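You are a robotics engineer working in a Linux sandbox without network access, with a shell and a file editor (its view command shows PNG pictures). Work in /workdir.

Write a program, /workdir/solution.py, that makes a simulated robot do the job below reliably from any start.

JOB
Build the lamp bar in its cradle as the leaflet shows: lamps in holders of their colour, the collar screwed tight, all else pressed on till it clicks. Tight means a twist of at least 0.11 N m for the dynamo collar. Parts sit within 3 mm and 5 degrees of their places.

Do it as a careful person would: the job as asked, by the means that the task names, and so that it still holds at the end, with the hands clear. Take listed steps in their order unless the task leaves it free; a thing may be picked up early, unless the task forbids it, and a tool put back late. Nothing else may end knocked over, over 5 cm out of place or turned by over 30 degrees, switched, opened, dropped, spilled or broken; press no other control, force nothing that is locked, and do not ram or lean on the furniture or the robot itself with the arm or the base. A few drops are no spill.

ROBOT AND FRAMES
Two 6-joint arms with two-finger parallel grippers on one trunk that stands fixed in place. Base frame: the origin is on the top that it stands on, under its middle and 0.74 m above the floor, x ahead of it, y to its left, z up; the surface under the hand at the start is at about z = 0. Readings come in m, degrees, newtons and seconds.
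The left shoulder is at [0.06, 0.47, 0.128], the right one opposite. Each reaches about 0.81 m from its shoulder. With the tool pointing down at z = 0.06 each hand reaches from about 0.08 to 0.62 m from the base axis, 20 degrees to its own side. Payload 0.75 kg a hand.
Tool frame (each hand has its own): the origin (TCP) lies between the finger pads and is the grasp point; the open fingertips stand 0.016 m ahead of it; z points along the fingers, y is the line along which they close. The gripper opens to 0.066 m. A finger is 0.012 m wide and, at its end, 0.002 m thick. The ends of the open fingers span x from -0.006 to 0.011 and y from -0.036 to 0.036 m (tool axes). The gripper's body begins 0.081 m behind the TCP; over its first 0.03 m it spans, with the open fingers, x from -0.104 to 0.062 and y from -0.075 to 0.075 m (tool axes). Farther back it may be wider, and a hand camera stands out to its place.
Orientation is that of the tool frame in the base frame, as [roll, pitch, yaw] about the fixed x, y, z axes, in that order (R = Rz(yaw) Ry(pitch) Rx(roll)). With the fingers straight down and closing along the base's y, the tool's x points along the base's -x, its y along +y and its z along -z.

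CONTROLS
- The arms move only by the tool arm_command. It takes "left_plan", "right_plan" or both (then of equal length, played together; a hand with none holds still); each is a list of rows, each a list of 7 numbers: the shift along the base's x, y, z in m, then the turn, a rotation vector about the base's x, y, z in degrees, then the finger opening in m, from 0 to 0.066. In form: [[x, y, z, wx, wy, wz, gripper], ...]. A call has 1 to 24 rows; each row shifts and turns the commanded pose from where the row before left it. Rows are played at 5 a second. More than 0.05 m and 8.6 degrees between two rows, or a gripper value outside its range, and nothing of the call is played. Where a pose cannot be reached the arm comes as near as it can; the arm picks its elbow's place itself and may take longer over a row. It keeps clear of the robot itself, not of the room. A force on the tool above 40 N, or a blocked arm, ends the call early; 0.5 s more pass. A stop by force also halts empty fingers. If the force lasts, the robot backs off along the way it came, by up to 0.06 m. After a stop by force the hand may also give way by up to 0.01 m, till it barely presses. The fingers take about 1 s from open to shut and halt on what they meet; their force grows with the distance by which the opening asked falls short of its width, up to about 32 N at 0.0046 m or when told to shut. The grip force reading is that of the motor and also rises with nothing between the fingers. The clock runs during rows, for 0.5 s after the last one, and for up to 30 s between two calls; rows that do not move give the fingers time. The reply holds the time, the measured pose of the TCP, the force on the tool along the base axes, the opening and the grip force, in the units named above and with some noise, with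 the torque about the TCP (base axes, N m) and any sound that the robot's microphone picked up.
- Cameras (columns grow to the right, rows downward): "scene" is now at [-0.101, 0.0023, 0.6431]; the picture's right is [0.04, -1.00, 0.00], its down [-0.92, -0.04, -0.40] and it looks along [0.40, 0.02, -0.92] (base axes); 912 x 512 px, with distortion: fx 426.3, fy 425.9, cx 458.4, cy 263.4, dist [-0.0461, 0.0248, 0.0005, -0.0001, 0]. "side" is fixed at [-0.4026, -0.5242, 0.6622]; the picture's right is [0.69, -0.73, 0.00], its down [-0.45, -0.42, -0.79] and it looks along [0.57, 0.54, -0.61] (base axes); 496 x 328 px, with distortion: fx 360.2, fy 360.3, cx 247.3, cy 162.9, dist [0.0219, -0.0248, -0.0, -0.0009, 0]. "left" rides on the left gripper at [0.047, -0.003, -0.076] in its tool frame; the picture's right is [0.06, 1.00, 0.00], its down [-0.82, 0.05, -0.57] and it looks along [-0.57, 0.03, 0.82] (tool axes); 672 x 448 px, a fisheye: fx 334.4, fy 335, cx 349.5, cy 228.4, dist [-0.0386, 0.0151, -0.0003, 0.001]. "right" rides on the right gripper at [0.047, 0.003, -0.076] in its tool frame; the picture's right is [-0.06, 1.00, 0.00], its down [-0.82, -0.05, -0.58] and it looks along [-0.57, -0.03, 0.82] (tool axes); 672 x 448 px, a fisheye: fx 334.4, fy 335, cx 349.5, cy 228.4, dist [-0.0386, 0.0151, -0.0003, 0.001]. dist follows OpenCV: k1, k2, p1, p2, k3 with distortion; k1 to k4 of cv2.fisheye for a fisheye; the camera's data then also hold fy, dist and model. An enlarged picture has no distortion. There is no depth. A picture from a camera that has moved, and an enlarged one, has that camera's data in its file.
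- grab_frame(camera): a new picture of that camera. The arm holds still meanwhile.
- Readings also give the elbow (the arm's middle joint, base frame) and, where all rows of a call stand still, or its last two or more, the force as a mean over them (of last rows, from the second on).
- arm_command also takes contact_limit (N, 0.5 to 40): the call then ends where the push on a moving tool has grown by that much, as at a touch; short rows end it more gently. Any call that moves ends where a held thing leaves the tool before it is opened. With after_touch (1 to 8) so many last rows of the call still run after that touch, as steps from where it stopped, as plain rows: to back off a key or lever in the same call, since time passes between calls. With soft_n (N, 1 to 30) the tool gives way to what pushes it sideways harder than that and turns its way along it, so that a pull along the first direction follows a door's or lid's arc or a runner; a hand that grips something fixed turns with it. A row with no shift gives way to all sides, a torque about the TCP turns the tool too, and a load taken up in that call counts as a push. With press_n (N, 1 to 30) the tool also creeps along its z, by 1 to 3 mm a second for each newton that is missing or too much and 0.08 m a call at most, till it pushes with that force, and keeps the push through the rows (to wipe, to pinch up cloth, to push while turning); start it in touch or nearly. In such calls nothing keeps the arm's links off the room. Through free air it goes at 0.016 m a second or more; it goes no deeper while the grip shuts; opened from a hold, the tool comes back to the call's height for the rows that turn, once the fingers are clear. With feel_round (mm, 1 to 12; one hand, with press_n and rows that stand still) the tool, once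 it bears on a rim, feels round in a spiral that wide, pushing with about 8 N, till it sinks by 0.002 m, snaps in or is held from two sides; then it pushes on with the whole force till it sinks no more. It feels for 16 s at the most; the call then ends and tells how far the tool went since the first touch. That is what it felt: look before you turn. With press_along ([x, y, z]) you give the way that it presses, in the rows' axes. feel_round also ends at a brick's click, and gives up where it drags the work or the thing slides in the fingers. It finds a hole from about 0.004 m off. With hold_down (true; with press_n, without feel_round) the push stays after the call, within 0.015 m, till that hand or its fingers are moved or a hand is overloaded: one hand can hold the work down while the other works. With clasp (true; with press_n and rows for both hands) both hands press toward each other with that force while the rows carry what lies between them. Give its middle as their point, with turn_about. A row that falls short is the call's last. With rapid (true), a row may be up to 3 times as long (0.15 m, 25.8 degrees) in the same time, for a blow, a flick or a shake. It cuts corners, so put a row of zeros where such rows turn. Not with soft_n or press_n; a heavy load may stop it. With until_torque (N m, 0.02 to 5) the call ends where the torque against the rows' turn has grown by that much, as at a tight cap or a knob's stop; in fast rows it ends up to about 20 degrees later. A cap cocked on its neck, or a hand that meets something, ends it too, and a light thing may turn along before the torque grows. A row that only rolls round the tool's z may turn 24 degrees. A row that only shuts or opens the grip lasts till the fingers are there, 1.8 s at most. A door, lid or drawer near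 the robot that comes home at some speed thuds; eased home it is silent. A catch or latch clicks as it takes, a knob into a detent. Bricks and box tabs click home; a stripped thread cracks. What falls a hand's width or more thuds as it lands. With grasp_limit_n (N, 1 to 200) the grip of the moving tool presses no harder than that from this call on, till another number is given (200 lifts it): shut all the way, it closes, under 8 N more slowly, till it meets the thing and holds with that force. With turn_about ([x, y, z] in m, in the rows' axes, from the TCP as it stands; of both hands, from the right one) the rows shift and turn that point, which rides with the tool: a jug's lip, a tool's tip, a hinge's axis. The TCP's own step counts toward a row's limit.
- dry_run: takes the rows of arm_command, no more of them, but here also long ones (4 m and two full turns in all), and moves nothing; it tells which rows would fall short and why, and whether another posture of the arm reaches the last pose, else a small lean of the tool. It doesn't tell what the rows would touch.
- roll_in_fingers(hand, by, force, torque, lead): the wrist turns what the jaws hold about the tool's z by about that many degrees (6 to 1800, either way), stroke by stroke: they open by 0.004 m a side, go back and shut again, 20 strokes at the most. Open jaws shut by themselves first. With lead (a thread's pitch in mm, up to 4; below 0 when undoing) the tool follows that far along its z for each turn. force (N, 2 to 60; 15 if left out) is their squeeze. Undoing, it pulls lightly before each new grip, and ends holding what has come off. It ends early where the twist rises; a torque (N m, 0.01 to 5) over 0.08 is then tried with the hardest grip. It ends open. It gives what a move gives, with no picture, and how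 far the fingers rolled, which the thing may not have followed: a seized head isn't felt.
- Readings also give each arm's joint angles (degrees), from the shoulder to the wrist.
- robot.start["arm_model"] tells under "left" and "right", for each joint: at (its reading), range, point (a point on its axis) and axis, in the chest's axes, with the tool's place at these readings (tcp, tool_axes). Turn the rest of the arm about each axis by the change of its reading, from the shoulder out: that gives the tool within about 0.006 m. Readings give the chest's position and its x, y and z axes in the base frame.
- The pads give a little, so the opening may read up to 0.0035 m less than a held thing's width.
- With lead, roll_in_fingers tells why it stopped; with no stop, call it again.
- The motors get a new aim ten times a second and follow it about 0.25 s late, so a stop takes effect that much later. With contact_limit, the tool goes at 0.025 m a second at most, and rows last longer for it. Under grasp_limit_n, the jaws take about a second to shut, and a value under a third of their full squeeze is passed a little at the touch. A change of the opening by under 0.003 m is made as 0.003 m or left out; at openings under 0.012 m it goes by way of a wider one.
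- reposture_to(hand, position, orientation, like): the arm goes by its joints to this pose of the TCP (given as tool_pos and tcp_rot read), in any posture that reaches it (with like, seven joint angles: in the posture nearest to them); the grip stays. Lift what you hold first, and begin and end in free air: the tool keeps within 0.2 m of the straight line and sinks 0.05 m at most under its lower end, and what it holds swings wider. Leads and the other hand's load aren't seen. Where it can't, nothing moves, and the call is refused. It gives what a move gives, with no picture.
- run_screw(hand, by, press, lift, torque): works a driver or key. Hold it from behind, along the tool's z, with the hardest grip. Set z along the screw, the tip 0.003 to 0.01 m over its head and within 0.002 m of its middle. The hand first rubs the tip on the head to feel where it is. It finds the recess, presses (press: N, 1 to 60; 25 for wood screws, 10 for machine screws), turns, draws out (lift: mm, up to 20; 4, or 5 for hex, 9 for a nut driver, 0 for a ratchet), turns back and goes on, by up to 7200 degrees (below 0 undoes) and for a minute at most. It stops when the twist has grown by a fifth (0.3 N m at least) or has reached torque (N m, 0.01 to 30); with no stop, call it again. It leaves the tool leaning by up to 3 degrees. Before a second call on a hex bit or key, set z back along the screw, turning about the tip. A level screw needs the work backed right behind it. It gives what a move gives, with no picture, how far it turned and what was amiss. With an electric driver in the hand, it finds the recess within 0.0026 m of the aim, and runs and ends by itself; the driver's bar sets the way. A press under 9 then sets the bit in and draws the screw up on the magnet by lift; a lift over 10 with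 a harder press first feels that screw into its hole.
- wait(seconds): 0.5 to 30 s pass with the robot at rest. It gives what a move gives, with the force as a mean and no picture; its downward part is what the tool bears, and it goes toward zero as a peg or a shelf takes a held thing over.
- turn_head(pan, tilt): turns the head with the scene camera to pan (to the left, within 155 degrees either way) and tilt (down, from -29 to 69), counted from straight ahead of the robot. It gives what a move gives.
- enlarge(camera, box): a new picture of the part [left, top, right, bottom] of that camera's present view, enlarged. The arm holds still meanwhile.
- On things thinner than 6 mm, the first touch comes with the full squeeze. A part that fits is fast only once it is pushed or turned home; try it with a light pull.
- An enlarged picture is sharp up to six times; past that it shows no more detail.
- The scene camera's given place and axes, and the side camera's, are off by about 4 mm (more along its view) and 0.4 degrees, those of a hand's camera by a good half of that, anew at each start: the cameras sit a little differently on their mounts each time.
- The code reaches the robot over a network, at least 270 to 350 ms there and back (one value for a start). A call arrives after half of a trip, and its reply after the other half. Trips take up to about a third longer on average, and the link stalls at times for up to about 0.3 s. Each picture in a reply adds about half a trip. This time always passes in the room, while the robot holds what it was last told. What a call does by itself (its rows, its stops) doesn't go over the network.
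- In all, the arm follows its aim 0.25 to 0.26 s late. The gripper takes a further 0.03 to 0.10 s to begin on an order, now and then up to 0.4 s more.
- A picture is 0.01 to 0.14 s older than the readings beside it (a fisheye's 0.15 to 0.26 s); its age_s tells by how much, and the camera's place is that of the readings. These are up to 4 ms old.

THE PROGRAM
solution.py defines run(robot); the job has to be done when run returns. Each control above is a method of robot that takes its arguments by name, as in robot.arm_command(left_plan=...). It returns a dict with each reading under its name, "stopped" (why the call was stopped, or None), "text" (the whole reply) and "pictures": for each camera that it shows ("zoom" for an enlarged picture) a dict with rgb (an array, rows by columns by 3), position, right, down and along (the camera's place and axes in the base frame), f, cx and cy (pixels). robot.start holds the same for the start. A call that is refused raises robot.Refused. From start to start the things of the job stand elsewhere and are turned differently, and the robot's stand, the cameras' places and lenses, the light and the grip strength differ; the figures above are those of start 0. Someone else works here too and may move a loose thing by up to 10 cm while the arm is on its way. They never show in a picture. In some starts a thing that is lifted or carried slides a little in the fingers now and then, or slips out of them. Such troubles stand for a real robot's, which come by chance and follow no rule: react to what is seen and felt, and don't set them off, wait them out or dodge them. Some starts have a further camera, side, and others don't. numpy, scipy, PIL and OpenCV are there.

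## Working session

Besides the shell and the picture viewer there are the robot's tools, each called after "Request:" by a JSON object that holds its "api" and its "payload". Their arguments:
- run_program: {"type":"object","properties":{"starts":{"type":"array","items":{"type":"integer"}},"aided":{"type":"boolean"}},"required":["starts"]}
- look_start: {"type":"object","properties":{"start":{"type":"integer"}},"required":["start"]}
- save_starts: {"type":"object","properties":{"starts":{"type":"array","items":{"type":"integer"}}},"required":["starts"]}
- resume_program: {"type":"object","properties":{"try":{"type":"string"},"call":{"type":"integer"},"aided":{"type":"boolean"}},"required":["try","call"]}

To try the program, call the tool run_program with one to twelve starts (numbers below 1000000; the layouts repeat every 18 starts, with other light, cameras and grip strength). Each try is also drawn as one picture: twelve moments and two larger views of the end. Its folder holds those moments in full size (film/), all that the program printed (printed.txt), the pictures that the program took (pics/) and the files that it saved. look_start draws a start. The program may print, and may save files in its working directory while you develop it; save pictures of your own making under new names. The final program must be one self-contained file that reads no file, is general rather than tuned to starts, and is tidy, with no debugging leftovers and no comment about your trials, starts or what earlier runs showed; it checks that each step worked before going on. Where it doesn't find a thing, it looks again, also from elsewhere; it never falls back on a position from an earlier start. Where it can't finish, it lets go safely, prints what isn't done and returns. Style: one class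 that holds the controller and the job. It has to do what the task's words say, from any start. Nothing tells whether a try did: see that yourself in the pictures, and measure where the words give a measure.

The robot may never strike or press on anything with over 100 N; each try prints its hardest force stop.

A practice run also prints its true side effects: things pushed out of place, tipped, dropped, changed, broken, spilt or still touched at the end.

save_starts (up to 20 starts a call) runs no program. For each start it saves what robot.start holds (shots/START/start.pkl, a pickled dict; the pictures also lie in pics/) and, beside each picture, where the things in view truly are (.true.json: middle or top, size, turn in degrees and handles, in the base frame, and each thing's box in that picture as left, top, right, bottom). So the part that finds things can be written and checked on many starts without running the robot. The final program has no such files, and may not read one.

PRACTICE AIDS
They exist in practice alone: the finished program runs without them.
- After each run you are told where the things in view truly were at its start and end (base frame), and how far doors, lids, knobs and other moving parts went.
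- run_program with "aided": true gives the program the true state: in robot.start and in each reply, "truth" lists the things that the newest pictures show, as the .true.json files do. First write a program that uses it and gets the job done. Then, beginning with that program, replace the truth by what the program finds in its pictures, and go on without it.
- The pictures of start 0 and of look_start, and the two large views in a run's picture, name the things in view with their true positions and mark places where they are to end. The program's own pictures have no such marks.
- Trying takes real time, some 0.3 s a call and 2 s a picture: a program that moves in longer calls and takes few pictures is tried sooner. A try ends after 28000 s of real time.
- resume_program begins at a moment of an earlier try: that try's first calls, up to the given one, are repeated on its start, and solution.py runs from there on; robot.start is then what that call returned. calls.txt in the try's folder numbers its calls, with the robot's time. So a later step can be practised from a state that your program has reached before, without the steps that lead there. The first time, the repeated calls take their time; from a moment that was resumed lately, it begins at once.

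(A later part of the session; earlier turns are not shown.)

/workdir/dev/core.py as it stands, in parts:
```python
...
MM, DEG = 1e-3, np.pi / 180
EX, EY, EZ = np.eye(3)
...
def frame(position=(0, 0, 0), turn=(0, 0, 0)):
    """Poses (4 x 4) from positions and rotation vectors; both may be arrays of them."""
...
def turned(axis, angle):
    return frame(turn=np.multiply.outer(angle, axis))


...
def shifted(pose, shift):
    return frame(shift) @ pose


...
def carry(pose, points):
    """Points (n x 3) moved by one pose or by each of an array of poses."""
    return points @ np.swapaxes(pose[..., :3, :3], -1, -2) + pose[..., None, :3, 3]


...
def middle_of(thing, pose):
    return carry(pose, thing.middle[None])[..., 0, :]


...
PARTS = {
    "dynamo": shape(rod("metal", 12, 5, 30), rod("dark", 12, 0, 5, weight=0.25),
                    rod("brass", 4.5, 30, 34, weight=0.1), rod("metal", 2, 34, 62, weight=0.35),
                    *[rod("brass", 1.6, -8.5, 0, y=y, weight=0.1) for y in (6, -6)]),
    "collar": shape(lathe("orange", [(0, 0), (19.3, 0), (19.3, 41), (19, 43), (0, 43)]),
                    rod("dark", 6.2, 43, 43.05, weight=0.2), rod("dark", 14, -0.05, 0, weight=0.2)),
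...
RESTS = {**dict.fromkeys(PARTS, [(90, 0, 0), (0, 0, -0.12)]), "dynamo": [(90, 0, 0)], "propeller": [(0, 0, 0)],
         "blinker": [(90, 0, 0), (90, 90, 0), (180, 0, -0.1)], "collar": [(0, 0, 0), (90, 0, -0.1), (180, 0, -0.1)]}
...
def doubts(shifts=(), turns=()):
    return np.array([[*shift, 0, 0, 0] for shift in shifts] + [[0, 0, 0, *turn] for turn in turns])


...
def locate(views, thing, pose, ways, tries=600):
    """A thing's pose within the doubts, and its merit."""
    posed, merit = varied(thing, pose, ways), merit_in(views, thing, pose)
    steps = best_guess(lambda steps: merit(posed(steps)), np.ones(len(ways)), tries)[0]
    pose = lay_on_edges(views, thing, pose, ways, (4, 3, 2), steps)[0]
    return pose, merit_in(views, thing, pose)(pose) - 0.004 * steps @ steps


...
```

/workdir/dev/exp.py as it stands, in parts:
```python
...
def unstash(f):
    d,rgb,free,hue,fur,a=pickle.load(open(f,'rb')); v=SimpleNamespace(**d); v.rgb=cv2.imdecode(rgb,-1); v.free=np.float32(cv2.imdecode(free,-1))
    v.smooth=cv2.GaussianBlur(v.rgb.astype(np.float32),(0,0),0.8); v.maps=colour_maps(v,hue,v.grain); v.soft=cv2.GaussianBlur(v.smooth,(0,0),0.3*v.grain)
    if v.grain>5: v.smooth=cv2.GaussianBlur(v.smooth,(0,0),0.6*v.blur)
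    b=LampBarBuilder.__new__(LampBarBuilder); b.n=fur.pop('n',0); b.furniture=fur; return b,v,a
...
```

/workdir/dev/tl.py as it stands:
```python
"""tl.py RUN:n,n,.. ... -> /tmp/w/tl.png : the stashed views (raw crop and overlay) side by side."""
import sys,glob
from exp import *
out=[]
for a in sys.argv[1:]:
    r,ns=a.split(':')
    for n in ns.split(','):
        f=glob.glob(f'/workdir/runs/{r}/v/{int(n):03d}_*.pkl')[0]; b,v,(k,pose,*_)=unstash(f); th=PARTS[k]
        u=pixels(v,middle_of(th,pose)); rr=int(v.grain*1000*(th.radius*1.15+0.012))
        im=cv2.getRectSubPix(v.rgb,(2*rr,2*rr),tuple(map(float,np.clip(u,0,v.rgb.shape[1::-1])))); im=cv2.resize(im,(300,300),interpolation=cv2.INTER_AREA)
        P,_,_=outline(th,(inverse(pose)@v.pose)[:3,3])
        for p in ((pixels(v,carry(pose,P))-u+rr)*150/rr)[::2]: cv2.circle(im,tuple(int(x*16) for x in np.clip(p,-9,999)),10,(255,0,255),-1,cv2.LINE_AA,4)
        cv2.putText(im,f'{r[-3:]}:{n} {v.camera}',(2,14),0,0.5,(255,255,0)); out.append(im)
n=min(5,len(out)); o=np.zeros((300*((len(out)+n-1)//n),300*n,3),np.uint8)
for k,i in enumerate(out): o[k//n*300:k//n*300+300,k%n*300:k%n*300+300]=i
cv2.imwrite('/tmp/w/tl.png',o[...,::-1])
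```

View /tmp/w/tl.png

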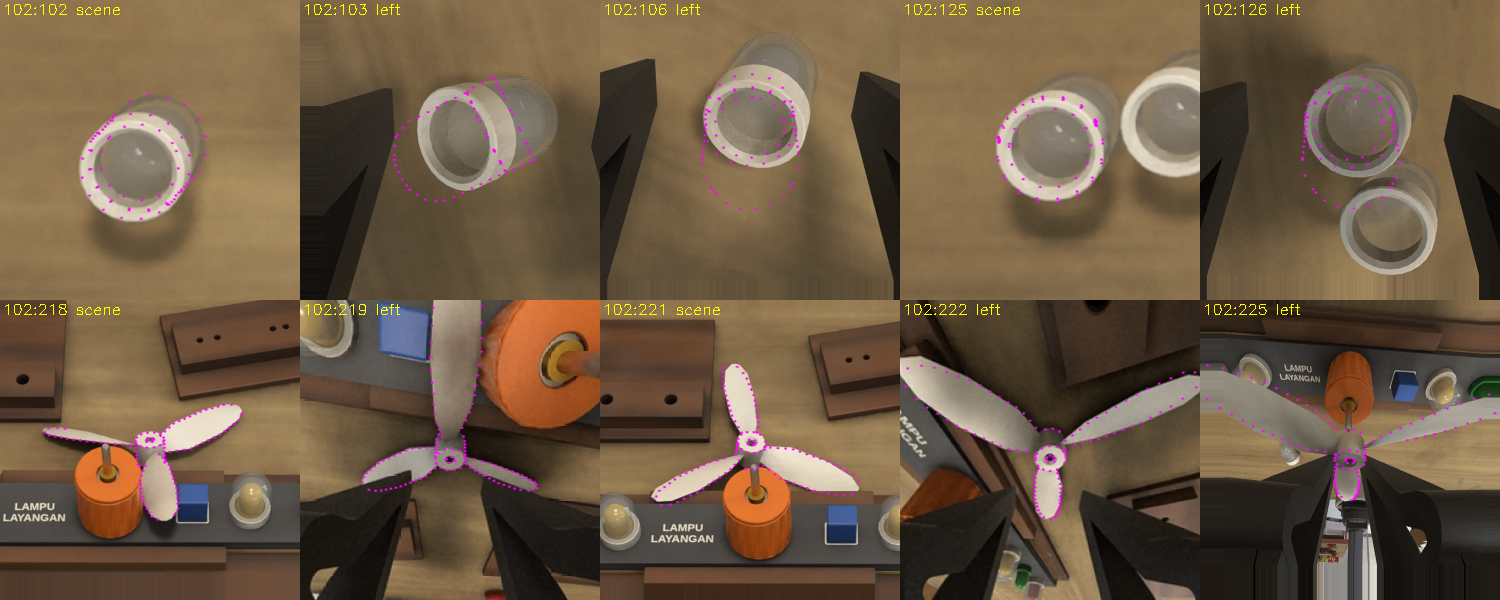

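```bash
cd /workdir/runs; echo 106; sed -n '675,700p;745,775p' 046_start106/trace.txt | cut -c1-130 | grep -v -E "lower|seat \["; echo 107; sed -n '233,262p;450,520p' 046_start107/trace.txt | cut -c1-130 | grep -v -E " lower| seat \["; echo 108; sed -n '89,135p' 046_start108/trace.txt | cut -c1-130 | grep -v -E " lower| seat \["; echo 104;  sed -n '60,78p' 046_start104/trace.txt | cut -c1-130
```

```text
106
lens: TEST DROP at [286. 108.  89.]
  2237 board [41.1 16.1 21.5 19.9 18.4]
  #220 inseat scene lens [ 0.3 -0.2  2.6  1.9 -8.6  0. ] 1.2
  #221 found scene lens [0. 0. 0. 0. 0. 0.] 1.29 [273.22  60.6   14.43]
  #222 found scene lens [0. 0. 0. 0. 0. 0.] 0.94 [ 140.08 -408.79   12.44]
  2237 missing ['lens']
  2237 == lens [379.1 144.2  17.4] left 2.271 lean 105 cam side 16  [132.7 165.7  12.3]
  #223 sight left lens [-0.7  0.1  1.3  1.   1.8  0.8] 1.26
  2290 down [ 0.3 -0.9 -0.5] [ 0.7 -0.2  0.9]
  2292 shut 23.3 [-0.3 -0.4 -0.5]
  2304 bear 1 17.223 [-0.3  0.4 -0.8  0.1 -0.1  0.2] [ 1.7 -0.6  3.2] 23.3 0
  2305 bear 1 13.06 [ 0.2 -0.2 -0.2  0.2 -0.1  0.3] [ 0.6 -0.6  2.7] 23.3 0
  2306 bear 1 12.885 [ 0.2 -0.2  2.6  0.1 -0.1  0.3] [-0.1  1.4 13.8] 23.3 0
  2310 == lens [132.9 165.5  12.3] left 1.008 lean 52 cam side 16  False
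  #224 sight left lens [-1.  -0.9  0.1 -0.  -0.  -0.8] 1.26
  2322 down [-0.2  0.6 -0.4] [-1.  -0.9  3. ]
  2324 shut 23.3 [-1.4 -1.5  0.3]
  2326 bring 0.258 [ 60.4   1.  146.8 -24.9 -24.8  22.4]
  #227 hold left lens [-0.5  0.3  0.  -0.1  0.5  0. ] [-0.46 -0.13  0.  ]
  2412 withdraw 29.711 [-0.2  0.6  0.3] 0.056
  2414 withdraw 30.292 [0.  1.2 0.6] 0.23
  2416 withdraw 31.796 [-1.7  1.1  1.5] 0.23
  2417 withdraw 36.387 [ 1.5 -0.3  4.6] 0.23
  2419 board [33.9 12.2 17.9 14.  16. ]
  2419 bring 0.286 [ 45.4  17.3 149.1 -42.7 -66.2  12.5]
  #247 hold left lens [ 0.1  0.3  0.9  8.2 -0.3  0.1] [-0.06 -0.   -0.  ]
  2424 bring inf [ 97.7  34.8 117.3 106.2 -89.1 -24.5]
lens: the lens cannot be fitted as it is held
  2441 bear 1 15.174 [ 0.7  0.7 -0.8  0.3 -0.2 -0.1] [-0.1  0.5  2. ] 23.2 0
  2442 bear 1 11.78 [ 0.4 -0.4  0.6  0.1 -0.2 -0.1] [-0.5 -0.3  6.4] 23.2 0
  2443 bear 1 11.681 [ 0.4 -0.4  1.4  0.1 -0.2 -0.1] [ 0.2 -1.5 10.9] 23.2 0
  2451 board [36.8 11.6 17.2 14.9 15.9]
  #249 inseat scene lens [-0.1  0.4  5.1  1.7 -6.9  0. ] 1.19
  #250 found scene lens [0. 0. 0. 0. 0. 0.] 1.37 [122.28 118.29  12.28]
  #251 found scene lens [0. 0. 0. 0. 0. 0.] 0.86 [ 137.76 -413.57   12.25]
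  2451 missing ['lens']
  2451 == lens [122.3 118.3  12.3] left 1.795 lean 60 cam side 9  False
  #252 sight left lens [-0.1  0.4  0.1  0.1 -0.  -0.6] 1.39
  2475 down [-1.9  0.7 -1.1] [ 1.  -1.5  2.3]
  2477 shut 23.8 [-2.4  0.7 -1. ]
  2479 bring 0.325 [ 47.8   7.  146.9 -52.6 -45.7  28.3]
  #255 hold left lens [-0.5 -0.2 -0.  -1.   0.5 -0. ] [-0.1 -0.  -0. ]
  2487 try 0 0 [ 0. -1. -0.]
107
red lamp: TEST DROP at [188. 196.  81.]
  856 board [39.5 13.4 14.2 12.2 17. ]
  #75 inseat scene red lamp [ 0.2 -1.4 -7.  -2.   1.   0. ] 1.06
  #76 found scene red lamp [0. 0. 0. 0. 0. 0.] 1.58 [199.36 202.94  23.92]
  #77 found scene lens [0. 0. 0. 0. 0. 0.] 0.94 [161.2   68.77  33.52]
  #78 found scene lens [0. 0. 0. 0. 0. 0.] 0.75 [158.38 -57.26  32.96]
  #79 found scene lens [0. 0. 0. 0. 0. 0.] 0.81 [155.15 158.29  36.64]
  856 missing ['green lamp']
  856 == red lamp [382.8  83.6   7. ] left 3.289 lean 105 cam top 16  [-25.9 194.4   7. ]
  #80 sight left red lamp [-1.1 -0.9  1.1  0.   0.   0.8] 1.61
  890 down [-0.4  0.4  0. ] [1.1 0.3 2.6]
  892 shut 12.9 [ 0.8 -0.6  0.3]
  901 bear 1 10.122 [ 0.6  0.1 -1.2  0.1 -0.2  0. ] [ 0.1 -0.7  1.2] 12.9 0
  902 bear 1 7.203 [ 0.5 -0.2  1.1  0.1 -0.2  0. ] [0.6 0.5 8. ] 12.9 0
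  903 bear 1 7.102 [ 0.4 -0.1  2.1  0.1 -0.  -0.1] [-0.3  1.2 11.9] 12.9 0
  907 == red lamp [-25.6 194.2   7. ] left 2.059 lean 60 cam side 16  False
  #81 sight left red lamp [-2.5  1.5 -0.2 -0.   0.  -0.1] 1.7
  919 down [-0.1 -0.6  0.2] [ 0.3 -1.7  2.3]
  921 shut 12.9 [-1.  -1.   0.6]
  923 bring 0.498 [  31.6   17.7  127.  -125.2  -79.    31.3]
  #84 hold left red lamp [-0.3 -0.8  0.7  0.5 -0.3  0. ] [-0.08  0.14 -0.  ]
  932 try 0 0 [-0.8 -0.5 -0. ]
  938 bear 1 44.273 [-0.5 -1.5  2.5 -0.5  0.   0. ] [-1.7  1.1  8.2] 12.9 0
yellow lamp: TEST DROP at [ 185. -110.   56.]
  1350 board [34.   8.9 17.3 13.6 10.6]
  #143 inseat scene yellow lamp [-0.7 -1.4 -3.6 -3.9  1.7  0. ] 0.85
  #144 found scene yellow lamp [0. 0. 0. 0. 0. 0.] 1.61 [ 194.09 -112.32   26.91]
  #145 found scene red lamp [0. 0. 0. 0. 0. 0.] 1.71 [193.62 178.34  28.58]
  #146 found scene lens [0. 0. 0. 0. 0. 0.] 0.98 [160.19  80.57  33.01]
  #147 found scene lens [0. 0. 0. 0. 0. 0.] 0.77 [155.76 -56.34  37.6 ]
  1350 missing ['green lamp']
  1350 == yellow lamp [ 194.1 -112.3   26.9] right 2.843 lean 52 cam side 9  False
  #148 sight right yellow lamp [ -5.6   5.   -2.9  62.2 -38.8 138.7] 1.37
  1374 == yellow lamp [176.9 -99.3  31.5] right 4.976 lean 105 cam top 9  [ 343.2 -252.5    7. ]
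  #149 sight right yellow lamp [-0.6 -1.4  5.4  7.6  7.4 10.3] 1.46
  1381 == yellow lamp [ 175.9 -102.2   38.2] right 4.031 lean 105 cam top 9  [  55.9 -172.9    7. ]
  #150 sight right yellow lamp [  1.    0.3   1.2  -9.3 -12.7  -1.3] 1.54
  1388 == yellow lamp [ 176.3 -101.2   37.4] right 1.822 lean 60 cam side 16  False
  #151 sight right yellow lamp [ -2.2  -1.3  -6.  -29.8  -8.  -81.9] 1.44
  1396 == yellow lamp [ 184.5 -100.4   27.4] right 2.883 lean 45 cam side 16  False
  #152 sight right yellow lamp [ 6.3  2.8  0.1 20.3 -2.6 32.2] 1.34
  1410 == yellow lamp [186.5 -96.4  30.4] right 2.217 lean 60 cam side 16  False
  #153 sight right yellow lamp [-1.5 -1.   1.2  5.   0.2 -4.4] 1.4
  1430 down [ 0.6 -1.2 -0.7] [1.  1.1 1.9]
  1432 shut 12.9 [-0.8 -0.7 -0. ]
  1434 bring 0.179 [ 76.3  10.3 142.1  -2.  -32.   -0.9]
  #156 hold right yellow lamp [-1.3 -4.7 -5.3  0.8  0.2 -0. ] [-0.16  0.04  0.  ]
  1443 bring 0.45 [ 54.2  18.6 124.3 -95.2 -52.2  43.9]
  #160 hold right yellow lamp [ 2.8 -3.6  0.4  0.5  0.3  0. ] [0.1  0.06 0.  ]
  1449 try 0 0 [-0.5  0.9 -0. ]
  1455 bear 1 41.009 [ 0.   0.7 -0.5 -0.1 -0.2  0. ] [-0.4 -1.6  1.8] 12.9 0
  1457 bear 1 34.358 [-0.3 -0.7 -2.7 -0.4  0.3 -0.3] [-0.6  1.5  2.2] 12.9 0
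  1458 bear 1 28.123 [-0.5 -1.2 -2.2 -0.6  0.4 -0.2] [-1.4 -1.1  0.5] 12.9 0
  1459 bear 1 27.315 [-0.5 -0.9  0.1 -0.4  0.4 -0.1] [ 0.1 -1.   4.7] 12.9 0
  1460 bear 7 26.408 [-0.7 -0.3 -0.8 -0.1  0.2 -0.4] [ 1.  -0.1 10.8] 12.9 0
  1461 bear 12 25.701 [-0.7  0.1 -1.5 -0.4  0.2  0.1] [-3.1 -1.3 11.9] 12.9 0
  1462 bear 17 25.471 [-0.7 -0.5 -1.7 -0.4 -0.3 -0.1] [ 1.5  9.2 10.2] 12.6 0
  1468 ease 0.0 7.237
yellow lamp: the yellow lamp slipped out of the fingers
  1478 board [35.  14.8 15.1 13.6 13.2]
  #162 inseat scene yellow lamp [-0.7 -1.9 -3.4 -1.9 -0.8 -0. ] 0.93
  #163 found scene lens [0. 0. 0. 0. 0. 0.] 0.8 [157.65 -50.93  33.93]
  1478 missing ['green lamp', 'yellow lamp']
  #164 found scene lens [0. 0. 0. 0. 0. 0.] 0.79 [161.17 -51.95  37.3 ]
  1478 missing ['green lamp', 'yellow lamp']
  #165 found left lens [0. 0. 0. 0. 0. 0.] 0.12 [448.96 392.54  12.33]
  #166 found left lens [0. 0. 0. 0. 0. 0.] 0.13 [463.09 385.87  12.09]
  #167 found left lens [0. 0. 0. 0. 0. 0.] 0.83 [514.51 263.27  12.31]
  1494 missing ['green lamp', 'yellow lamp']
  #168 found right propeller [0. 0. 0. 0. 0. 0.] 0.05 [ 504.72 -420.19   -0.09]
  #169 found right lens [0. 0. 0. 0. 0. 0.] 0.08 [ 508.42 -421.68   12.29]
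  #170 found right lens [0. 0. 0. 0. 0. 0.] 0.09 [ 472.32 -418.12   12.19]
  #171 found right lens [0. 0. 0. 0. 0. 0.] 0.11 [ 550.83 -407.95   12.2 ]
  #172 found right lens [0. 0. 0. 0. 0. 0.] 0.1 [ 484.71 -436.04   12.24]
  1505 missing ['green lamp', 'yellow lamp']
  #173 found left lens [0. 0. 0. 0. 0. 0.] 0.1 [-19.99 114.53  12.17]
  #174 found left lens [0. 0. 0. 0. 0. 0.] 0.13 [-38.4   40.41  12.26]
  #175 found left lens [0. 0. 0. 0. 0. 0.] 0.04 [-54.13  51.37  12.3 ]
  1522 missing ['green lamp', 'yellow lamp']
  #176 found right lens [0. 0. 0. 0. 0. 0.] 0.06 [-23.21 -82.54  12.3 ]
  #177 found right lens [0. 0. 0. 0. 0. 0.] 0.07 [ -5.86 -69.78  12.31]
  #178 found right lens [0. 0. 0. 0. 0. 0.] 0.98 [ 545.93 -161.26   12.32]
  #179 found right lens [0. 0. 0. 0. 0. 0.] 0.06 [ -9.74 -97.35  12.3 ]
  1531 missing ['green lamp', 'yellow lamp']
  #180 found left lens [0. 0. 0. 0. 0. 0.] 0.13 [413.9  419.62  12.16]
  #181 found left lens [0. 0. 0. 0. 0. 0.] 0.15 [422.56 399.25  12.3 ]
  #182 found left lens [0. 0. 0. 0. 0. 0.] 0.15 [398.69 412.36  12.1 ]
  1541 missing ['green lamp', 'yellow lamp']
108
collar: TEST DROP at [212.  -9. 115.]
  313 board [46.  16.8 20.5 13.5 19.2]
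  #30 inseat scene collar [ 0.4  0.5 10.1  9.  -1.9  0. ] 0.31
  #31 found scene collar [0. 0. 0. 0. 0. 0.] 1.51 [298.88  -7.39  16.22]
  #32 found scene lens [0. 0. 0. 0. 0. 0.] 0.72 [154.82 -56.05  33.04]
  313 missing []
  313 == collar [298.9  -7.4  16.2] right 0.696 lean 0 cam side 16  False
  #33 sight right collar [-2.3  0.4  2.4  0.9  2.5  0. ] 1.4
  337 down [-0.2  1.2 -1.2] [ 0.4 -0.2  1.9]
  339 shut 37.8 [-0.7  0.4 -0.4]
  340 bring 0.258 [77.1 36.4 66.9  2.8 75.4  3. ]
  #36 hold right collar [-0.9  0.3  0.1 -0.8 -0.1  0. ] [ 0.24 -0.06 -0.  ]
  344 try 0 0 [ 0.3  1.  -0. ]
  361 bear 1 68.633 [ 2.3  3.9  3.9  0.9 -0.2 -0.1] [ 0.6 -3.5 11.6] 37.8 0
  364 withdraw 46.0 [-1.2 -2.3  1.1] 0.114
  366 withdraw 46.839 [-0.4 -1.3  0.8] 0.282
  368 withdraw 49.945 [0.  0.1 3.1] 0.282
  370 withdraw 53.547 [0.3 0.3 3.6] 1.002
  372 withdraw 58.845 [-0.1  0.2  5.3] 1.532
  374 withdraw 63.156 [0.2 0.1 4.3] 1.532
  376 withdraw 67.079 [ 0.1 -0.4  3.9] 1.532
  378 withdraw 70.474 [0.  0.1 3.4] 4.587
  380 bear 7 76.145 [  1.   -1.6 -14.2  -1.7   0.2  -0.2] [-2.1 -8.4 -1.6] 37.8 0
  382 bear 7 68.893 [ 0.6 -1.4 -3.3 -0.6  0.1 -0.1] [2.9 6.5 7.3] 37.8 0
  383 bear 7 68.83 [ 0.4 -1.2  3.9 -0.1  0.1 -0. ] [ 2.3  4.5 10.8] 37.8 0
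  385 bear 12 66.972 [ 0.7  1.1  2.1  0.2 -0.1 -0.1] [-0.4 -2.8 17.7] 37.8 0
  386 bear 17 59.655 [-1.1 -3.7 -3.3 -1.2  0.2 -0.1] [-1.6 -3.7 21.5] 37.4 0
  387 bear 17 59.04 [-1.1 -3.1  3.4 -0.3  0.  -0. ] [ 0.7  2.3 18.8] 37.1 0
  392 ease 37.1 35.387
  393 bear 7 58.997 [ 0.6  0.1  3.8  0.3 -0.2  0. ] [ 0.2  2.2 18.3] 37.1 0
  394 bear 12 58.913 [ 0.5  0.2  3.9  0.1 -0.1  0. ] [-1.4 -6.4 20.5] 37.1 0
104
collar: TEST DROP at [260.  37. 119.]
  233 board [39.6 14.6 11.1 14.2 14.2]
  #24 inseat scene collar [ 0.2 -0.4  5.9  9.1 -5.3  0. ] 0.99
  #25 found scene collar [0. 0. 0. 0. 0. 0.] 1.05 [295.63  44.48   1.4 ]
  #26 found scene collar [0. 0. 0. 0. 0. 0.] 1.07 [297.68  48.23   1.49]
  233 missing ['collar']
  #27 found scene collar [0. 0. 0. 0. 0. 0.] 0.98 [288.89  46.86   1.36]
  #28 found scene collar [0. 0. 0. 0. 0. 0.] 0.95 [300.01  47.85   0.09]
  233 missing ['collar']
  #29 found left lens [0. 0. 0. 0. 0. 0.] 0.39 [477.13 416.6   12.29]
  #30 found left collar [0. 0. 0. 0. 0. 0.] 1.05 [268.66  30.02  23.09]
  #31 found left lens [0. 0. 0. 0. 0. 0.] 0.3 [445.62 406.01  12.09]
  #32 found left lens [0. 0. 0. 0. 0. 0.] 0.41 [443.99 399.75  12.15]
  260 missing ['yellow lamp']
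  272 == collar [268.7  30.   23.1] right 2.182 lean 60 cam side 16  [180.  -20.    0.1]
  #33 sight right collar [-18.3  43.8   2.9  91.2 -22.1  -5.2] 1.42
  282 == collar [246.2  53.6  39.8] left 22.331 lean 135 cam side 16  [163.7 121.1  19.3]
collar: stopped in row 19 (left hand): the force on the tool passed its limit at 51 N (the readings are from after the stop); the 
  309 board [38.  14.2  8.9 13.3 10.5]
```

```bash
cd /workdir/dev; python tl.py 046_start106:220,221,249 046_start107:76,144,148,152,162 046_start108:31,33,36 046_start104:24,26,30,33; cd ../runs; grep -a -n "missing \['green" 046_start107/trace.txt | head -3; sed -n '203,214p' 046_start107/trace.txt | cut -c1-130; sed -n '258,300p' 046_start107/trace.txt | cut -c1-130 | grep -v -E " lower| seat \[| withdraw"
```

```text
207:  779 missing ['green lamp']
240:  856 missing ['green lamp']
333:  1064 missing ['green lamp']
green lamp: TEST DROP at [163. 158.  69.]
  779 board [35.6 14.6 16.8 15.4 17.3]
  #67 inseat scene green lamp [-0.1 -1.3 -8.7 -0.4 -3.6  0. ] 1.02
  #68 found scene lens [0. 0. 0. 0. 0. 0.] 0.71 [158.61 -55.93  33.32]
  779 missing ['green lamp']
  779 == green lamp [359.  398.6   6.9] left 1.496 lean 60 cam side 16  False
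  #69 sight left green lamp [-0.1  0.  -0.1 -0.  -0.  -1.5] 1.73
  795 lower 12.0 [ 1.  -0.6  0.1] [ 1.2 -0.2  1.8]
  796 down [0.2 0.1 0.4] [ 0.6 -0.1  1.6]
  799 shut 12.9 [-0.5  0.6  1.3]
  800 bring 0.254 [ 61.7  -3.6 163.4 -12.9 -39.1   5.9]
  #70 seat [ 0.79  0.28  0.07 -0.04 -0.14 -0.05] 0.45
  #84 hold left red lamp [-0.3 -0.8  0.7  0.5 -0.3  0. ] [-0.08  0.14 -0.  ]
  932 try 0 0 [-0.8 -0.5 -0. ]
  938 bear 1 44.273 [-0.5 -1.5  2.5 -0.5  0.   0. ] [-1.7  1.1  8.2] 12.9 0
  939 bear 4 44.021 [-1.7 -1.4  3.7 -0.7  0.6 -0.2] [-3.5  1.5 15.7] 12.9 0
  944 board [36.7 14.4 16.  11.8 16.3]
  944 bring 0.749 [  31.3   18.1  127.1 -124.9  -79.3   30.5]
  #88 hold left red lamp [ 0.1  0.  -0.3 -0.1 -0.1  0. ] [-0.05  0.08 -0.  ]
  947 try 0 0 [-0.8 -0.5 -0. ]
  955 bear 1 43.769 [-1.2 -1.7  3.4 -0.7  0.2 -0.1] [-0.5  0.4 12.3] 12.9 0
  956 bear 4 43.472 [-3.3 -1.9  3.7 -0.7  0.7 -0.3] [-1.9  0.3 15.2] 12.9 0
  963 board [37.3 14.3 16.8 12.3 17.3]
  963 bring 0.629 [  31.3   18.1  127.  -125.   -79.3   30.7]
  #92 hold left red lamp [-0.2 -0.1 -0.1  0.   0.1  0. ] [-0.07  0.11  0.  ]
  967 try 1.8 0 [-0.8 -0.6 -0. ]
  974 bear 1 43.769 [-2.2 -1.3  3.5 -0.6  0.6  0.1] [0.9 0.1 9.1] 12.9 0
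  975 bear 4 43.971 [-0.5 -2.9  4.2 -0.6  0.4 -0. ] [-2.7  1.2 12. ] 12.9 0
  980 board [37.  16.6 17.  13.3 18.6]
  980 bring 0.606 [  31.3   18.   127.  -125.   -79.3   30.6]
  #96 hold left red lamp [-0.   0.   0.3  0.1 -0.2 -0. ] [-0.12  0.2   0.  ]
  985 try -1.8 0 [-0.8 -0.5 -0. ]
  992 bear 1 44.917 [-1.4 -1.1  3.8 -0.8  0.3 -0.1] [ 0.  -0.1 11.8] 12.9 0
  997 board [34.5 15.8 17.6 12.5 17.6]
  997 bring 0.747 [  31.2   18.2  127.  -124.9  -79.4   30.5]
```

View /tmp/w/tl.png

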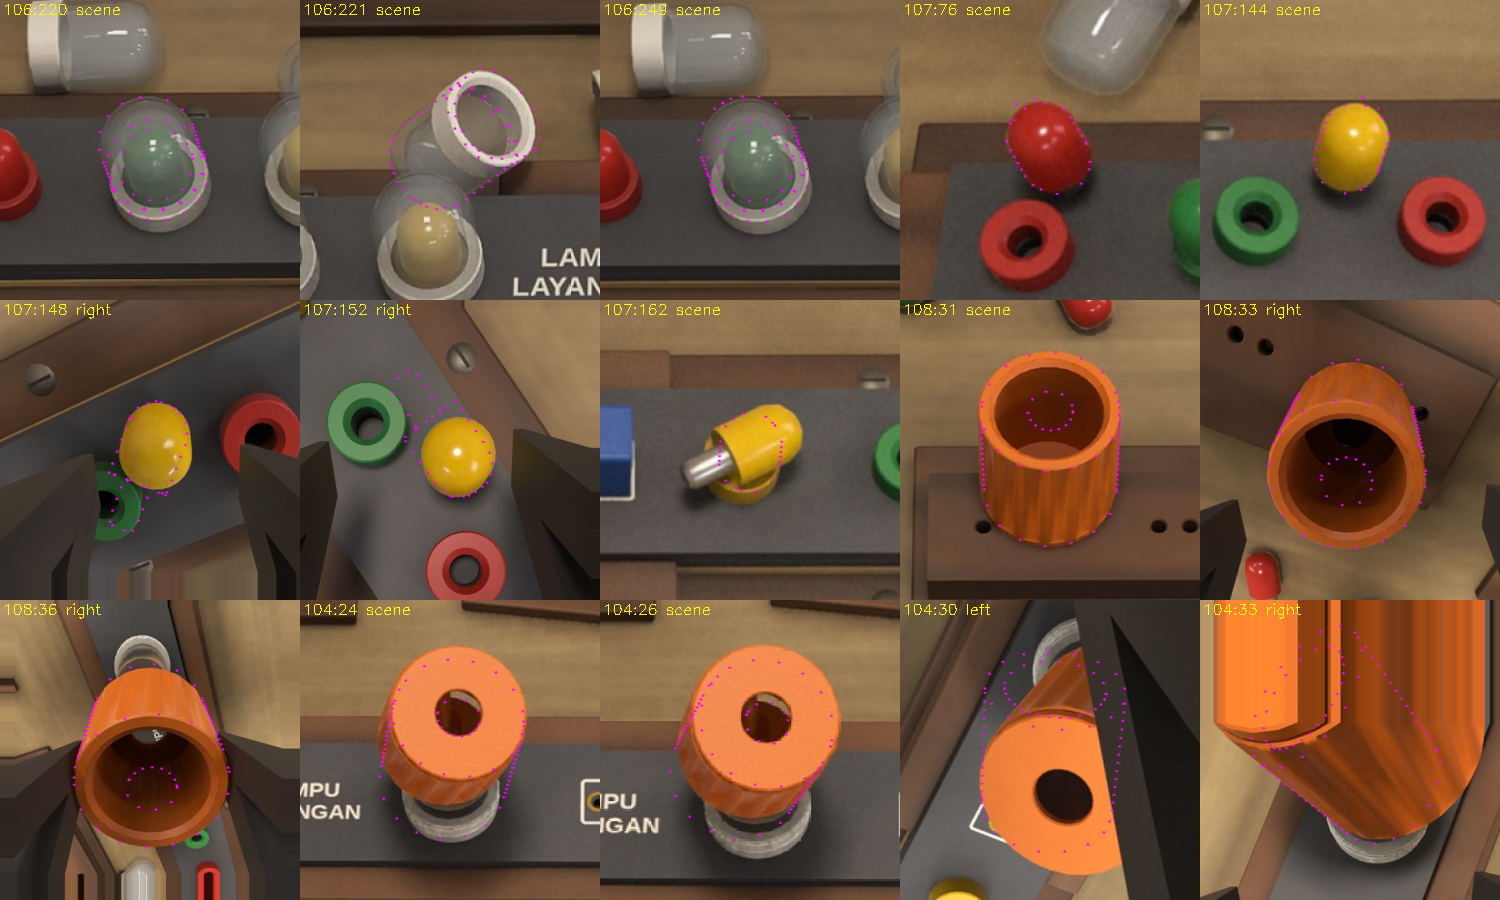

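```bash
cd /workdir/runs; sed -n '548,660p' 046_start109/trace.txt | cut -c1-120 | grep -v -E " lower| seat \[| bear" | tail -32; echo; grep -a -B22 -m1 "slipped" 042_start24/trace.txt | cut -c1-120;  echo; sed -n '540,570p' 046_start106/trace.txt | cut -c1-120 | grep -v " seat \["; cat ../dev/st.py | head -30
```

```text
  1873 try 0 0 [-1. -0. -0.]
  1901 ease 16.2 4.545
  1930 ease 15.8 5.845
  1944 ease 14.9 4.061
  1947 withdraw 7.038 [0.6 1.1 3. ] 1.489
  1948 withdraw 11.228 [-0.  -0.3  4.2] 1.489
  1950 withdraw 15.836 [-0.2  0.2  4.6] 1.489
  1952 withdraw 20.13 [-0.  -0.1  4.3] 1.489
  1954 withdraw 24.623 [ 0.1 -0.2  4.5] 1.489
  1956 withdraw 29.617 [-0.  -0.5  5. ] 1.489
  1958 withdraw 35.007 [ 0.1 -0.8  5.4] 1.489
  1960 board [35.3 14.6 19.1 16.9 19.2]
  1960 bring 0.628 [  54.8   35.5   66.    24.5   92.3 -125.8]
  #169 hold left propeller [  2.8  -0.2  -3.5  -1.6   2.3 -14.9] [ 0.   -0.11  0.  ]
  1967 bring 0.461 [  55.2   31.2   72.2   24.7   85.  -112.1]
  #173 hold left propeller [ 0.7 -0.7 -1.  -2.   0.5 -0.7] [ 0.02 -0.07 -0.  ]
  1975 try 0 0 [-1.  -0.3 -0. ]
  2006 ease 0.0 6.977
propeller: the propeller slipped out of the fingers
  2014 board [29.6 12.4 16.5 11.7 16. ]
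  #175 inseat scene propeller [ 0.   0.8 -1.   0.9 -0.7 -0. ] 1.51
  2014 missing []
  2014 == propeller [266.4  36.1  67.5] left 2.357 lean 45 cam side 16  False
  #176 sight left propeller [ 1.8 -1.6 -1.  -2.7 -0.8 -2. ] 1.5
  2038 down [-0.   0.7  0.4] [-1.8 -0.9  3.1]
  2041 shut 16.5 [0.3 0.5 1.1]
  2054 ease 3.0 8.07
propeller: the propeller slipped out of the fingers
  2060 board [-0.2  0.4  1.2  0.6  0.4]
GAVE UP propeller the board has come out of its place in the cradle
  2060 board [-0.4  1.   1.2  0.7  0.5]
Not done: the board has come out of its place in the cradle. Still to fit: propeller, cap.

  705 bear 27 26.697 [-0.   0.4 -1.  -0.1  0.2  0. ] [-0.5  4.5 19.4] 12.8 0
  708 bear 27 26.882 [ 0.1  0.2 -0.8  0.6  0.1 -0.2] [-0.1 -6.5 25.5] 12.8 0
  710 bear 27 26.788 [-0.   0.2 -0.9  0.2 -0.4 -0.4] [-3.4  2.8 19.8] 12.8 0
  712 bear 27 26.927 [ 0.3  0.1 -0.7  0.1  0.6  0.2] [-0.3  2.1 23.6] 12.8 0
  714 bear 27 26.943 [ 0.4  0.2 -0.7  0.1  0.2 -0.2] [ 0.4  3.  22.1] 12.8 0
  717 bear 27 27.018 [ 0.1 -0.2 -0.6  0.2  0.2  0. ] [-2.6 -2.7 25.3] 12.8 0
  722 ease 12.8 8.261
  724 bear 7 37.586 [ 0.3 -1.3  3.7 -1.1 -0.4 -0.2] [-2.   2.9 15.9] 12.8 0
  725 bear 12 37.097 [ 0.6 -2.   3.5 -1.2 -0.2 -0.1] [-2.   5.  23.4] 12.8 0
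  726 bear 17 36.593 [ 1.  -2.5  3.5 -1.3 -0.2  0.4] [ 0.1  6.1 24. ] 12.8 0
  727 bear 23 36.365 [ 1.1 -2.6  3.8 -1.2 -0.2  0.5] [ 0.1 -1.1 22.9] 12.8 0
  729 bear 29 33.114 [ 0.8 -0.9  0.7 -0.3  0.1  0.1] [ 2.  -9.4 23.6] 12.8 0
  730 bear 29 25.241 [ 0.4  1.8 -3.9  0.2  0.2  0.4] [ 2.1 -6.1 29.7] 12.5 0
  732 bear 29 25.137 [ 0.1  1.8 -2.5  0.3  0.1  0.4] [-1.3  2.3 24.2] 12.5 0
  733 bear 32 25.037 [ 0.2  1.7 -2.6  0.3  0.1  0.3] [-1.   2.1 24.2] 12.5 0
  736 withdraw -3.41 [-0.1  0.3  1.1] 0.995
  738 withdraw 1.045 [ 0.2 -0.3  4.5] 5.005
  741 bear 7 27.311 [ 0.6  1.1 -0.3  0.   0.2  0.1] [ 1.9 -5.7  0.2] 12.5 0
  742 bear 7 27.062 [ 0.6  1.1 -0.6  0.2  0.1  0.1] [ 0.4 -0.8  0.7] 12.5 0
  743 bear 12 25.332 [-0.3  1.5 -2.3  0.5  0.1  0.1] [ 0.8 -2.   3.7] 12.5 0
  744 bear 17 25.345 [-0.5  2.  -2.3  0.9  0.3 -0.1] [-1.1 -1.4  7.7] 12.5 0
  750 ease 0.0 5.058
red lamp: the red lamp slipped out of the fingers

  #186 hold right green lamp [-0.9 -0.3  2.4 -0.3 -9.6 -0.1] [-0.    0.19  0.  ]
  1890 bring 0.215 [ 60.5  15.9 105.3   8.2  65.2  39.6]
  #190 hold right green lamp [-1.5 -0.7  0.8  2.9 -9.8 -0.1] [ 0.   -0.02 -0.  ]
  1895 bring 0.182 [59.4 23.8 95.4  9.5 78.5 24.2]
  #194 hold right green lamp [-1.2  0.2 -1.7 -0.6  0.1  0. ] [-0.4   0.67  0.  ]
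  1901 try 1.8 0 [ 1. -0. -0.]
  1906 lower 14.0 [ 0.9  0.9 -0.1] [-0.8  0.9  1.4]
  1906 lower 14.0 [-1.1  0.9  0.1] [-3.1 -3.4 -0.4]
  1908 lower 14.0 [-1.2 -1.2 -0.6] [-2.  -4.2  0. ]
  1908 lower 14.0 [-0.2  0.7  0.2] [-0.2  0.6  1.5]
  1910 bear 1 39.076 [-0.7 -0.2 -1.  -0.   0.1 -0.1] [0.1 0.6 1.9] 12.8 0
  1911 bear 1 35.489 [ 0.4 -1.   0.4 -0.  -0.2  0. ] [1.3 1.7 6.7] 12.8 0
  1912 bear 1 35.387 [ 0.4 -0.9  3.9 -0.  -0.1  0.1] [ 0.1 -1.6 11.2] 12.8 0
  1913 bear 7 35.286 [ 0.4 -0.8  3.9 -0.  -0.1  0.1] [ 1.  -1.1 18.2] 12.8 0
  1914 bear 12 35.266 [ 0.3 -0.6  4.   0.1 -0.2  0.1] [ 1.9 -0.9 22.2] 12.7 0
  1915 bear 17 34.697 [-0.1 -0.6  3.4  0.1 -0.1  0.1] [ 0.7 -0.6 25.2] 12.8 0
  1918 ease 12.6 4.417
  1920 bear 7 34.052 [ 0.6  1.4  3.3  0.3 -0.2  0. ] [ 2.1  2.8 17.5] 12.6 0
  1921 bear 12 33.83 [ 0.6  1.5  3.8  0.4 -0.2 -0.1] [ 1.9  3.2 22.3] 12.6 0
  1922 bear 17 33.014 [ 0.4  1.8  3.2  0.6 -0.2  0.1] [ 0.3  2.6 24.8] 12.7 0
  1923 bear 23 28.916 [ 0.2  1.8 -0.1  0.6 -0.2 -0.1] [ 1.6  4.7 25.3] 13.0 0
  1924 bear 23 28.139 [ 0.3  1.4 -0.2  0.4 -0.2 -0. ] [-1.6 -0.2 22.9] 12.8 0
  1929 ease 0.0 5.836
green lamp: the green lamp slipped out of the fingers
  1934 board [43.5 14.4 16.6 19.7 15. ]
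from an import *
import re
# per try: kind, hand, reach, outcome, true tilt and offset when lined up
rows=[]
for d in sys.argv[1:]:
    R=Run(d); lines=open(R.d+'/trace.txt').read().split('\n'); kind=None
    clock={n:e[3]['clock'] for n,e in R.L.items() if 'clock' in e[3]}
    holds=list(R.views('hold')); 
    def at(t): return min(clock,key=lambda n:abs(clock[n]-t)-1e-6*n)
    i=0
    for i,l in enumerate(lines):
        w=l.split()
        if len(w)>2 and w[1]=='==':
            kind=l.split('== ')[1].split(' [')[0]; hand='left' if ' left ' in l else 'right'; lean=re.search(r'lean (\d+) cam (\w+)',l).groups()
        if len(w)>2 and w[1]=='try':
            j=i+1; low=[]; bear=[]
            while lines[j].split()[1:2] in (['lower'],['bear']):
                (low if 'lower' in lines[j] else bear).append(lines[j].split()); j+=1
            ok='seated' in lines[j]; n=at(float(low[-1][0])); T=R.tool(n,hand); q=R.b.joints(hand)/DEG
            p,t=R.truth(n,kind,T[:3,3])
            seats=[centre(kind,R.bar@frame((0,y*MM,z*MM))) for s in STEPS for k,y,z in s if k==kind]
            off=(p-min(seats,key=lambda s:norm(s-p)))*1000 if p is not None else np.full(3,np.nan)
            print(d[-9:],f'{kind:11s}',hand[0],lean[0],lean[1][0],'r%3d'%(norm(T[:2,3]-SHOULDER[hand][:2])*1000),'q3 %3d'%q[2],'low',len(low),'bear',len(bear),'F',bear[-1][2] if bear else '-', 'off',off[:2].round(1),'tilt',t and t['tilt'],'ok' if ok else 'FAIL')
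```

```bash
cd /workdir/dev; export OMP_NUM_THREADS=1; timeout 500 python st.py 042_start{18,19,20,21,22,23,24,25} > /tmp/w/st42.txt 2>&1; wc -l /tmp/w/st42.txt; grep -E "FAIL|Error" /tmp/w/st42.txt | cut -c1-130; grep -a -B62 -m1 "slipped" ../runs/042_start24/trace.txt | head -42 | cut -c1-120 | grep -v " seat \["
```

```text
158 /tmp/w/st42.txt
2_start18 dynamo      r 60 s r509 q3 123 low 1 bear 5 F 17 off [ 1. -0.] tilt 0 FAIL
2_start18 lens        l 52 s r366 q3 150 low 5 bear 4 F 8 off [-1. -1.] tilt 1 FAIL
2_start18 cap         r 60 s r507 q3 120 low 1 bear 6 F 17 off [nan nan] tilt None FAIL
2_start19 red lamp    r 60 s r395 q3 144 low 2 bear 7 F 17 off [ 1. -0.] tilt 0 FAIL
2_start19 lens        l 52 s r364 q3 145 low 2 bear 3 F 4 off [ 1. -1.] tilt 0 FAIL
2_start19 lens        l 60 s r333 q3 158 low 6 bear 4 F 8 off [ 2. -1.] tilt 1 FAIL
2_start20 lens        r 52 s r433 q3 135 low 2 bear 3 F 4 off [2. 0.] tilt 0 FAIL
2_start20 lens        r 60 s r397 q3 147 low 7 bear 3 F 4 off [1. 1.] tilt 1 FAIL
2_start21 lens        l 52 s r358 q3 147 low 2 bear 4 F 8 off [-0.  -1.2] tilt 1 FAIL
2_start21 lens        l 60 s r322 q3 158 low 3 bear 4 F 8 off [ 1.  -0.2] tilt 0 FAIL
2_start21 lens        r 60 s r398 q3 148 low 3 bear 4 F 8 off [1.  0.8] tilt 1 FAIL
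2_start21 cap         r 60 s r548 q3 108 low 1 bear 3 F 4 off [nan nan] tilt None FAIL
2_start22 lens        l 52 s r358 q3 150 low 4 bear 3 F 4 off [-1. -0.] tilt 1 FAIL
2_start22 lens        l 52 s r322 q3 160 low 2 bear 4 F 8 off [ 1. -1.] tilt 0 FAIL
2_start22 lens        l 52 s r320 q3 158 low 3 bear 4 F 8 off [ 1. -0.] tilt 0 FAIL
2_start22 lens        l 52 s r323 q3 158 low 6 bear 3 F 4 off [ 1. -3.] tilt 1 FAIL
2_start22 lens        r 52 s r390 q3 144 low 3 bear 3 F 4 off [-0.  1.] tilt 0 FAIL
2_start23 blinker     r 52 s r494 q3 116 low 2 bear 3 F 4 off [1. 1.] tilt 2 FAIL
2_start23 yellow lamp l 45 t r555 q3  71 low 5 bear 1 F 1 off [0. 2.] tilt 1 FAIL
2_start23 yellow lamp l 45 t r558 q3  69 low 2 bear 5 F 8 off [1. 0.] tilt 2 FAIL
2_start23 lens        l 45 s r372 q3 135 low 2 bear 3 F 4 off [-0.  0.] tilt 1 FAIL
2_start23 lens        l 45 s r373 q3 136 low 4 bear 3 F 4 off [ 1. -1.] tilt 1 FAIL
2_start23 lens        l 45 s r374 q3 135 low 2 bear 3 F 4 off [ 1. -3.] tilt 1 FAIL
2_start23 lens        l 60 s r338 q3 158 low 3 bear 3 F 4 off [-0. -2.] tilt 1 FAIL
2_start23 lens        l 60 s r337 q3 159 low 4 bear 7 F 17 off [-0. -1.] tilt 1 FAIL
2_start24 green lamp  l 60 s r353 q3 154 low 1 bear 8 F 17 off [ 1.  -1.2] tilt 1 FAIL
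2_start24 red lamp    l 60 s r314 q3 162 low 2 bear 6 F 17 off [-1.  -1.3] tilt 0 FAIL
2_start24 yellow lamp r 60 s r370 q3 153 low 1 bear 8 F 17 off [-0.   0.7] tilt 1 FAIL
2_start24 green lamp  r 60 s r331 q3 160 low 2 bear 7 F 17 off [-0.   1.7] tilt 1 FAIL
2_start24 red lamp    r 60 s r292 q3 159 low 2 bear 6 F 17 off [1.  0.8] tilt 1 FAIL
2_start24 lens        l 60 s r318 q3 161 low 5 bear 8 F 17 off [-0.  -1.3] tilt 0 FAIL
2_start24 lens        r 52 s r371 q3 148 low 6 bear 3 F 4 off [ 1.  -0.2] tilt 0 FAIL
2_start24 cap         r 60 s r454 q3 129 low 3 bear 5 F 8 off [nan nan] tilt None FAIL
  626 bear 12 34.005 [ 0.4 -1.9  3.7 -0.9  0.   0.2] [-0.1  3.8 21.7] 12.8 0
  628 bear 17 33.63 [ 0.3 -1.9  3.6 -0.8 -0.2 -0.2] [ 1.2 -1.  20.2] 12.8 0
  632 ease 12.8 4.746
  633 bear 7 33.44 [ 0.8 -1.1  2.9 -0.8  0.1 -0. ] [ 0.3  1.4 14.1] 12.8 0
  634 bear 12 32.723 [ 0.9 -1.4  3.3 -0.8  0.3  0.4] [ 1.2  3.8 18.6] 12.8 0
  636 bear 17 29.253 [ 0.3  0.3  0.5 -0.1 -0.1 -0.3] [ 0.7 -1.7 13.8] 13.1 1
  637 seated [ 0.1 -3.6  0.  -1.6 -0.1 -0.6] 1
CHECKPOINT s05 248
  cpu 72
  640 == red lamp [340.2  27.6   7.1] left 1.397 lean 60 cam side 16  False
  #48 sight left red lamp [-0.3 -0.2 -0.3  0.  -0.1 -0.2] 1.76
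  652 lower 12.0 [0.2 0.7 0.3] [ 0.3 -0.7  1.9]
  653 down [ 0.2 -0.6  0.6] [-0.2 -1.3  1.7]
  656 shut 12.8 [ 0.1 -0.7  0.8]
  657 bring 0.19 [ 84.8  -2.8 163.   10.2 -39.4  -6.2]
  #51 hold left red lamp [-0.2  0.4  0.4 -0.1  0.1  0. ] [0.07 0.02 0.  ]
  667 try 0 0 [ 0.3 -1.  -0. ]
  672 lower 14.0 [ 1.2 -0.4 -0.5] [-0.9 -1.7  2.6]
  673 lower 14.0 [ 0.4 -0.3  1.3] [-2.2 -0.3  3.4]
  675 bear 1 38.76 [ 1.6 -0.7  0.4 -0.4 -0.2  0.1] [1.3 0.  3.9] 12.8 0
  676 bear 1 36.74 [ 1.8 -1.1  2.  -0.6 -0.3  0.3] [-0.4  4.8  7.9] 12.8 0
  677 bear 1 35.521 [ 2.1 -1.4  2.8 -0.8 -0.1  0.4] [-0.4  5.3 11.3] 12.8 0
  678 bear 7 35.198 [ 2.1 -1.8  3.7 -1.1 -0.2  0.3] [ 1.3 -0.4 11.4] 12.8 0
  679 bear 12 34.803 [ 2.  -2.   3.6 -1.1 -0.3  0.2] [-0.5  2.6 17.7] 12.8 0
  680 bear 17 34.179 [ 1.6 -1.8  3.4 -0.9 -0.5 -0.1] [-0.1  1.2 20.9] 12.8 0
  684 ease 12.8 5.264
  686 bear 7 34.374 [ 1.  -2.1  3.5 -0.9 -0.5 -0.1] [-2.3  6.9 19.5] 12.8 0
  687 bear 12 34.282 [ 1.2 -2.1  3.9 -1.1 -0.1  0.2] [ 0.7 -1.4 13.6] 12.8 0
  688 bear 17 34.112 [ 1.2 -1.7  3.8 -0.8 -0.3  0.2] [ 1.3 -1.4 16.9] 12.8 0
  690 bear 23 33.816 [ 1.3 -1.6  3.7 -0.7 -0.4 -0.1] [ 1.8 -2.4 29.3] 12.8 0
  694 ease 12.8 4.596
  695 bear 7 33.203 [ 0.4 -1.7  3.  -1.3 -0.4 -0.1] [-2.8  7.7 19.1] 12.8 0
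  696 bear 12 32.915 [ 0.5 -2.1  3.7 -1.  -0.2  0.1] [-1.8  8.  15.8] 12.8 0
  698 bear 17 32.607 [ 0.7 -2.3  3.7 -0.9 -0.3 -0.1] [-1.6  2.9 20.5] 12.8 0
  699 bear 23 32.288 [ 0.9 -2.2  3.7 -0.8 -0.1  0. ] [ 1.  -3.3 29.2] 12.8 0
  700 bear 29 30.476 [ 0.6 -0.9  2.2 -0.3 -0.   0.1] [ 2.7 -7.3 24.9] 13.1 0
  702 bear 32 27.131 [-0.1  0.8 -0.5  0.5  0.2  0.4] [ 1.3 -7.8 25.8] 12.8 0
  703 bear 32 26.954 [-0.2  0.8 -0.7  0.6  0.2 -0.3] [-0.5 -4.  26.8] 12.8 0
  705 bear 27 26.697 [-0.   0.4 -1.  -0.1  0.2  0. ] [-0.5  4.5 19.4] 12.8 0
  708 bear 27 26.882 [ 0.1  0.2 -0.8  0.6  0.1 -0.2] [-0.1 -6.5 25.5] 12.8 0
```

```bash
cd /workdir/dev; cat > t34.py <<'E'
import sys,glob
from exp import *
def load(r,n):
    b,v,(k,pose,*_)=unstash(glob.glob(f'/workdir/runs/{r}/v/{int(n):03d}_*.pkl')[0]); b.fitted=[]; b.chance=np.random.default_rng(0); return b,v,k,pose
if __name__=='__main__':
  for r,n in [('046_start102',x) for x in (102,103,106,109,125,126)]:
    b,v,k,pose=load(r,n); th=PARTS[k]; res=[]
    for tilt in (110,120,130,140,150,160,170,180):
        RESTS['lens']=[(tilt,0,0)]
        best=(0,None)
        for hd in range(0,360,45):
            rest=turned(EZ,hd*DEG)@turned(EY,tilt*DEG)@frame(-th.middle); h=-carry(rest,th.hull)[:,2].min(); m=middle_of(th,pose); eye=v.pose[:3,3]
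            p=shifted(rest,m+(eye-m)*(h-m[2])/(eye[2]-m[2]))
            p,me=locate([v],th,p,doubts(np.diag([6*MM,6*MM,.7*MM]),[20*DEG*EZ]),400)
            if me>best[0]: best=(me,p)
        res.append(round(best[0],2))
    print(r,n,v.camera,res,flush=True)
E
OMP_NUM_THREADS=1 python t34.py
```

```text
046_start102 102 scene [np.float64(0.99), np.float64(1.03), np.float64(1.03), np.float64(1.28), np.float64(1.35), np.float64(1.17), np.float64(0.9), np.float64(0.89)]
046_start102 103 left [np.float64(0.99), np.float64(1.09), np.float64(1.15), np.float64(1.36), np.float64(1.27), np.float64(1.15), np.float64(1.14), np.float64(1.05)]
046_start102 106 left [np.float64(0.95), np.float64(0.97), np.float64(0.98), np.float64(1.21), np.float64(1.24), np.float64(1.17), np.float64(1.31), np.float64(0.82)]
046_start102 109 left [np.float64(0.9), np.float64(1.01), np.float64(1.04), np.float64(1.25), np.float64(1.25), np.float64(1.15), np.float64(1.13), np.float64(1.06)]
046_start102 125 scene [np.float64(1.03), np.float64(1.07), np.float64(1.05), np.float64(1.22), np.float64(1.33), np.float64(1.23), np.float64(0.9), np.float64(0.88)]
046_start102 126 left [np.float64(0.94), np.float64(1.03), np.float64(1.0), np.float64(0.96), np.float64(1.17), np.float64(1.11), np.float64(0.91), np.float64(0.88)]
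```

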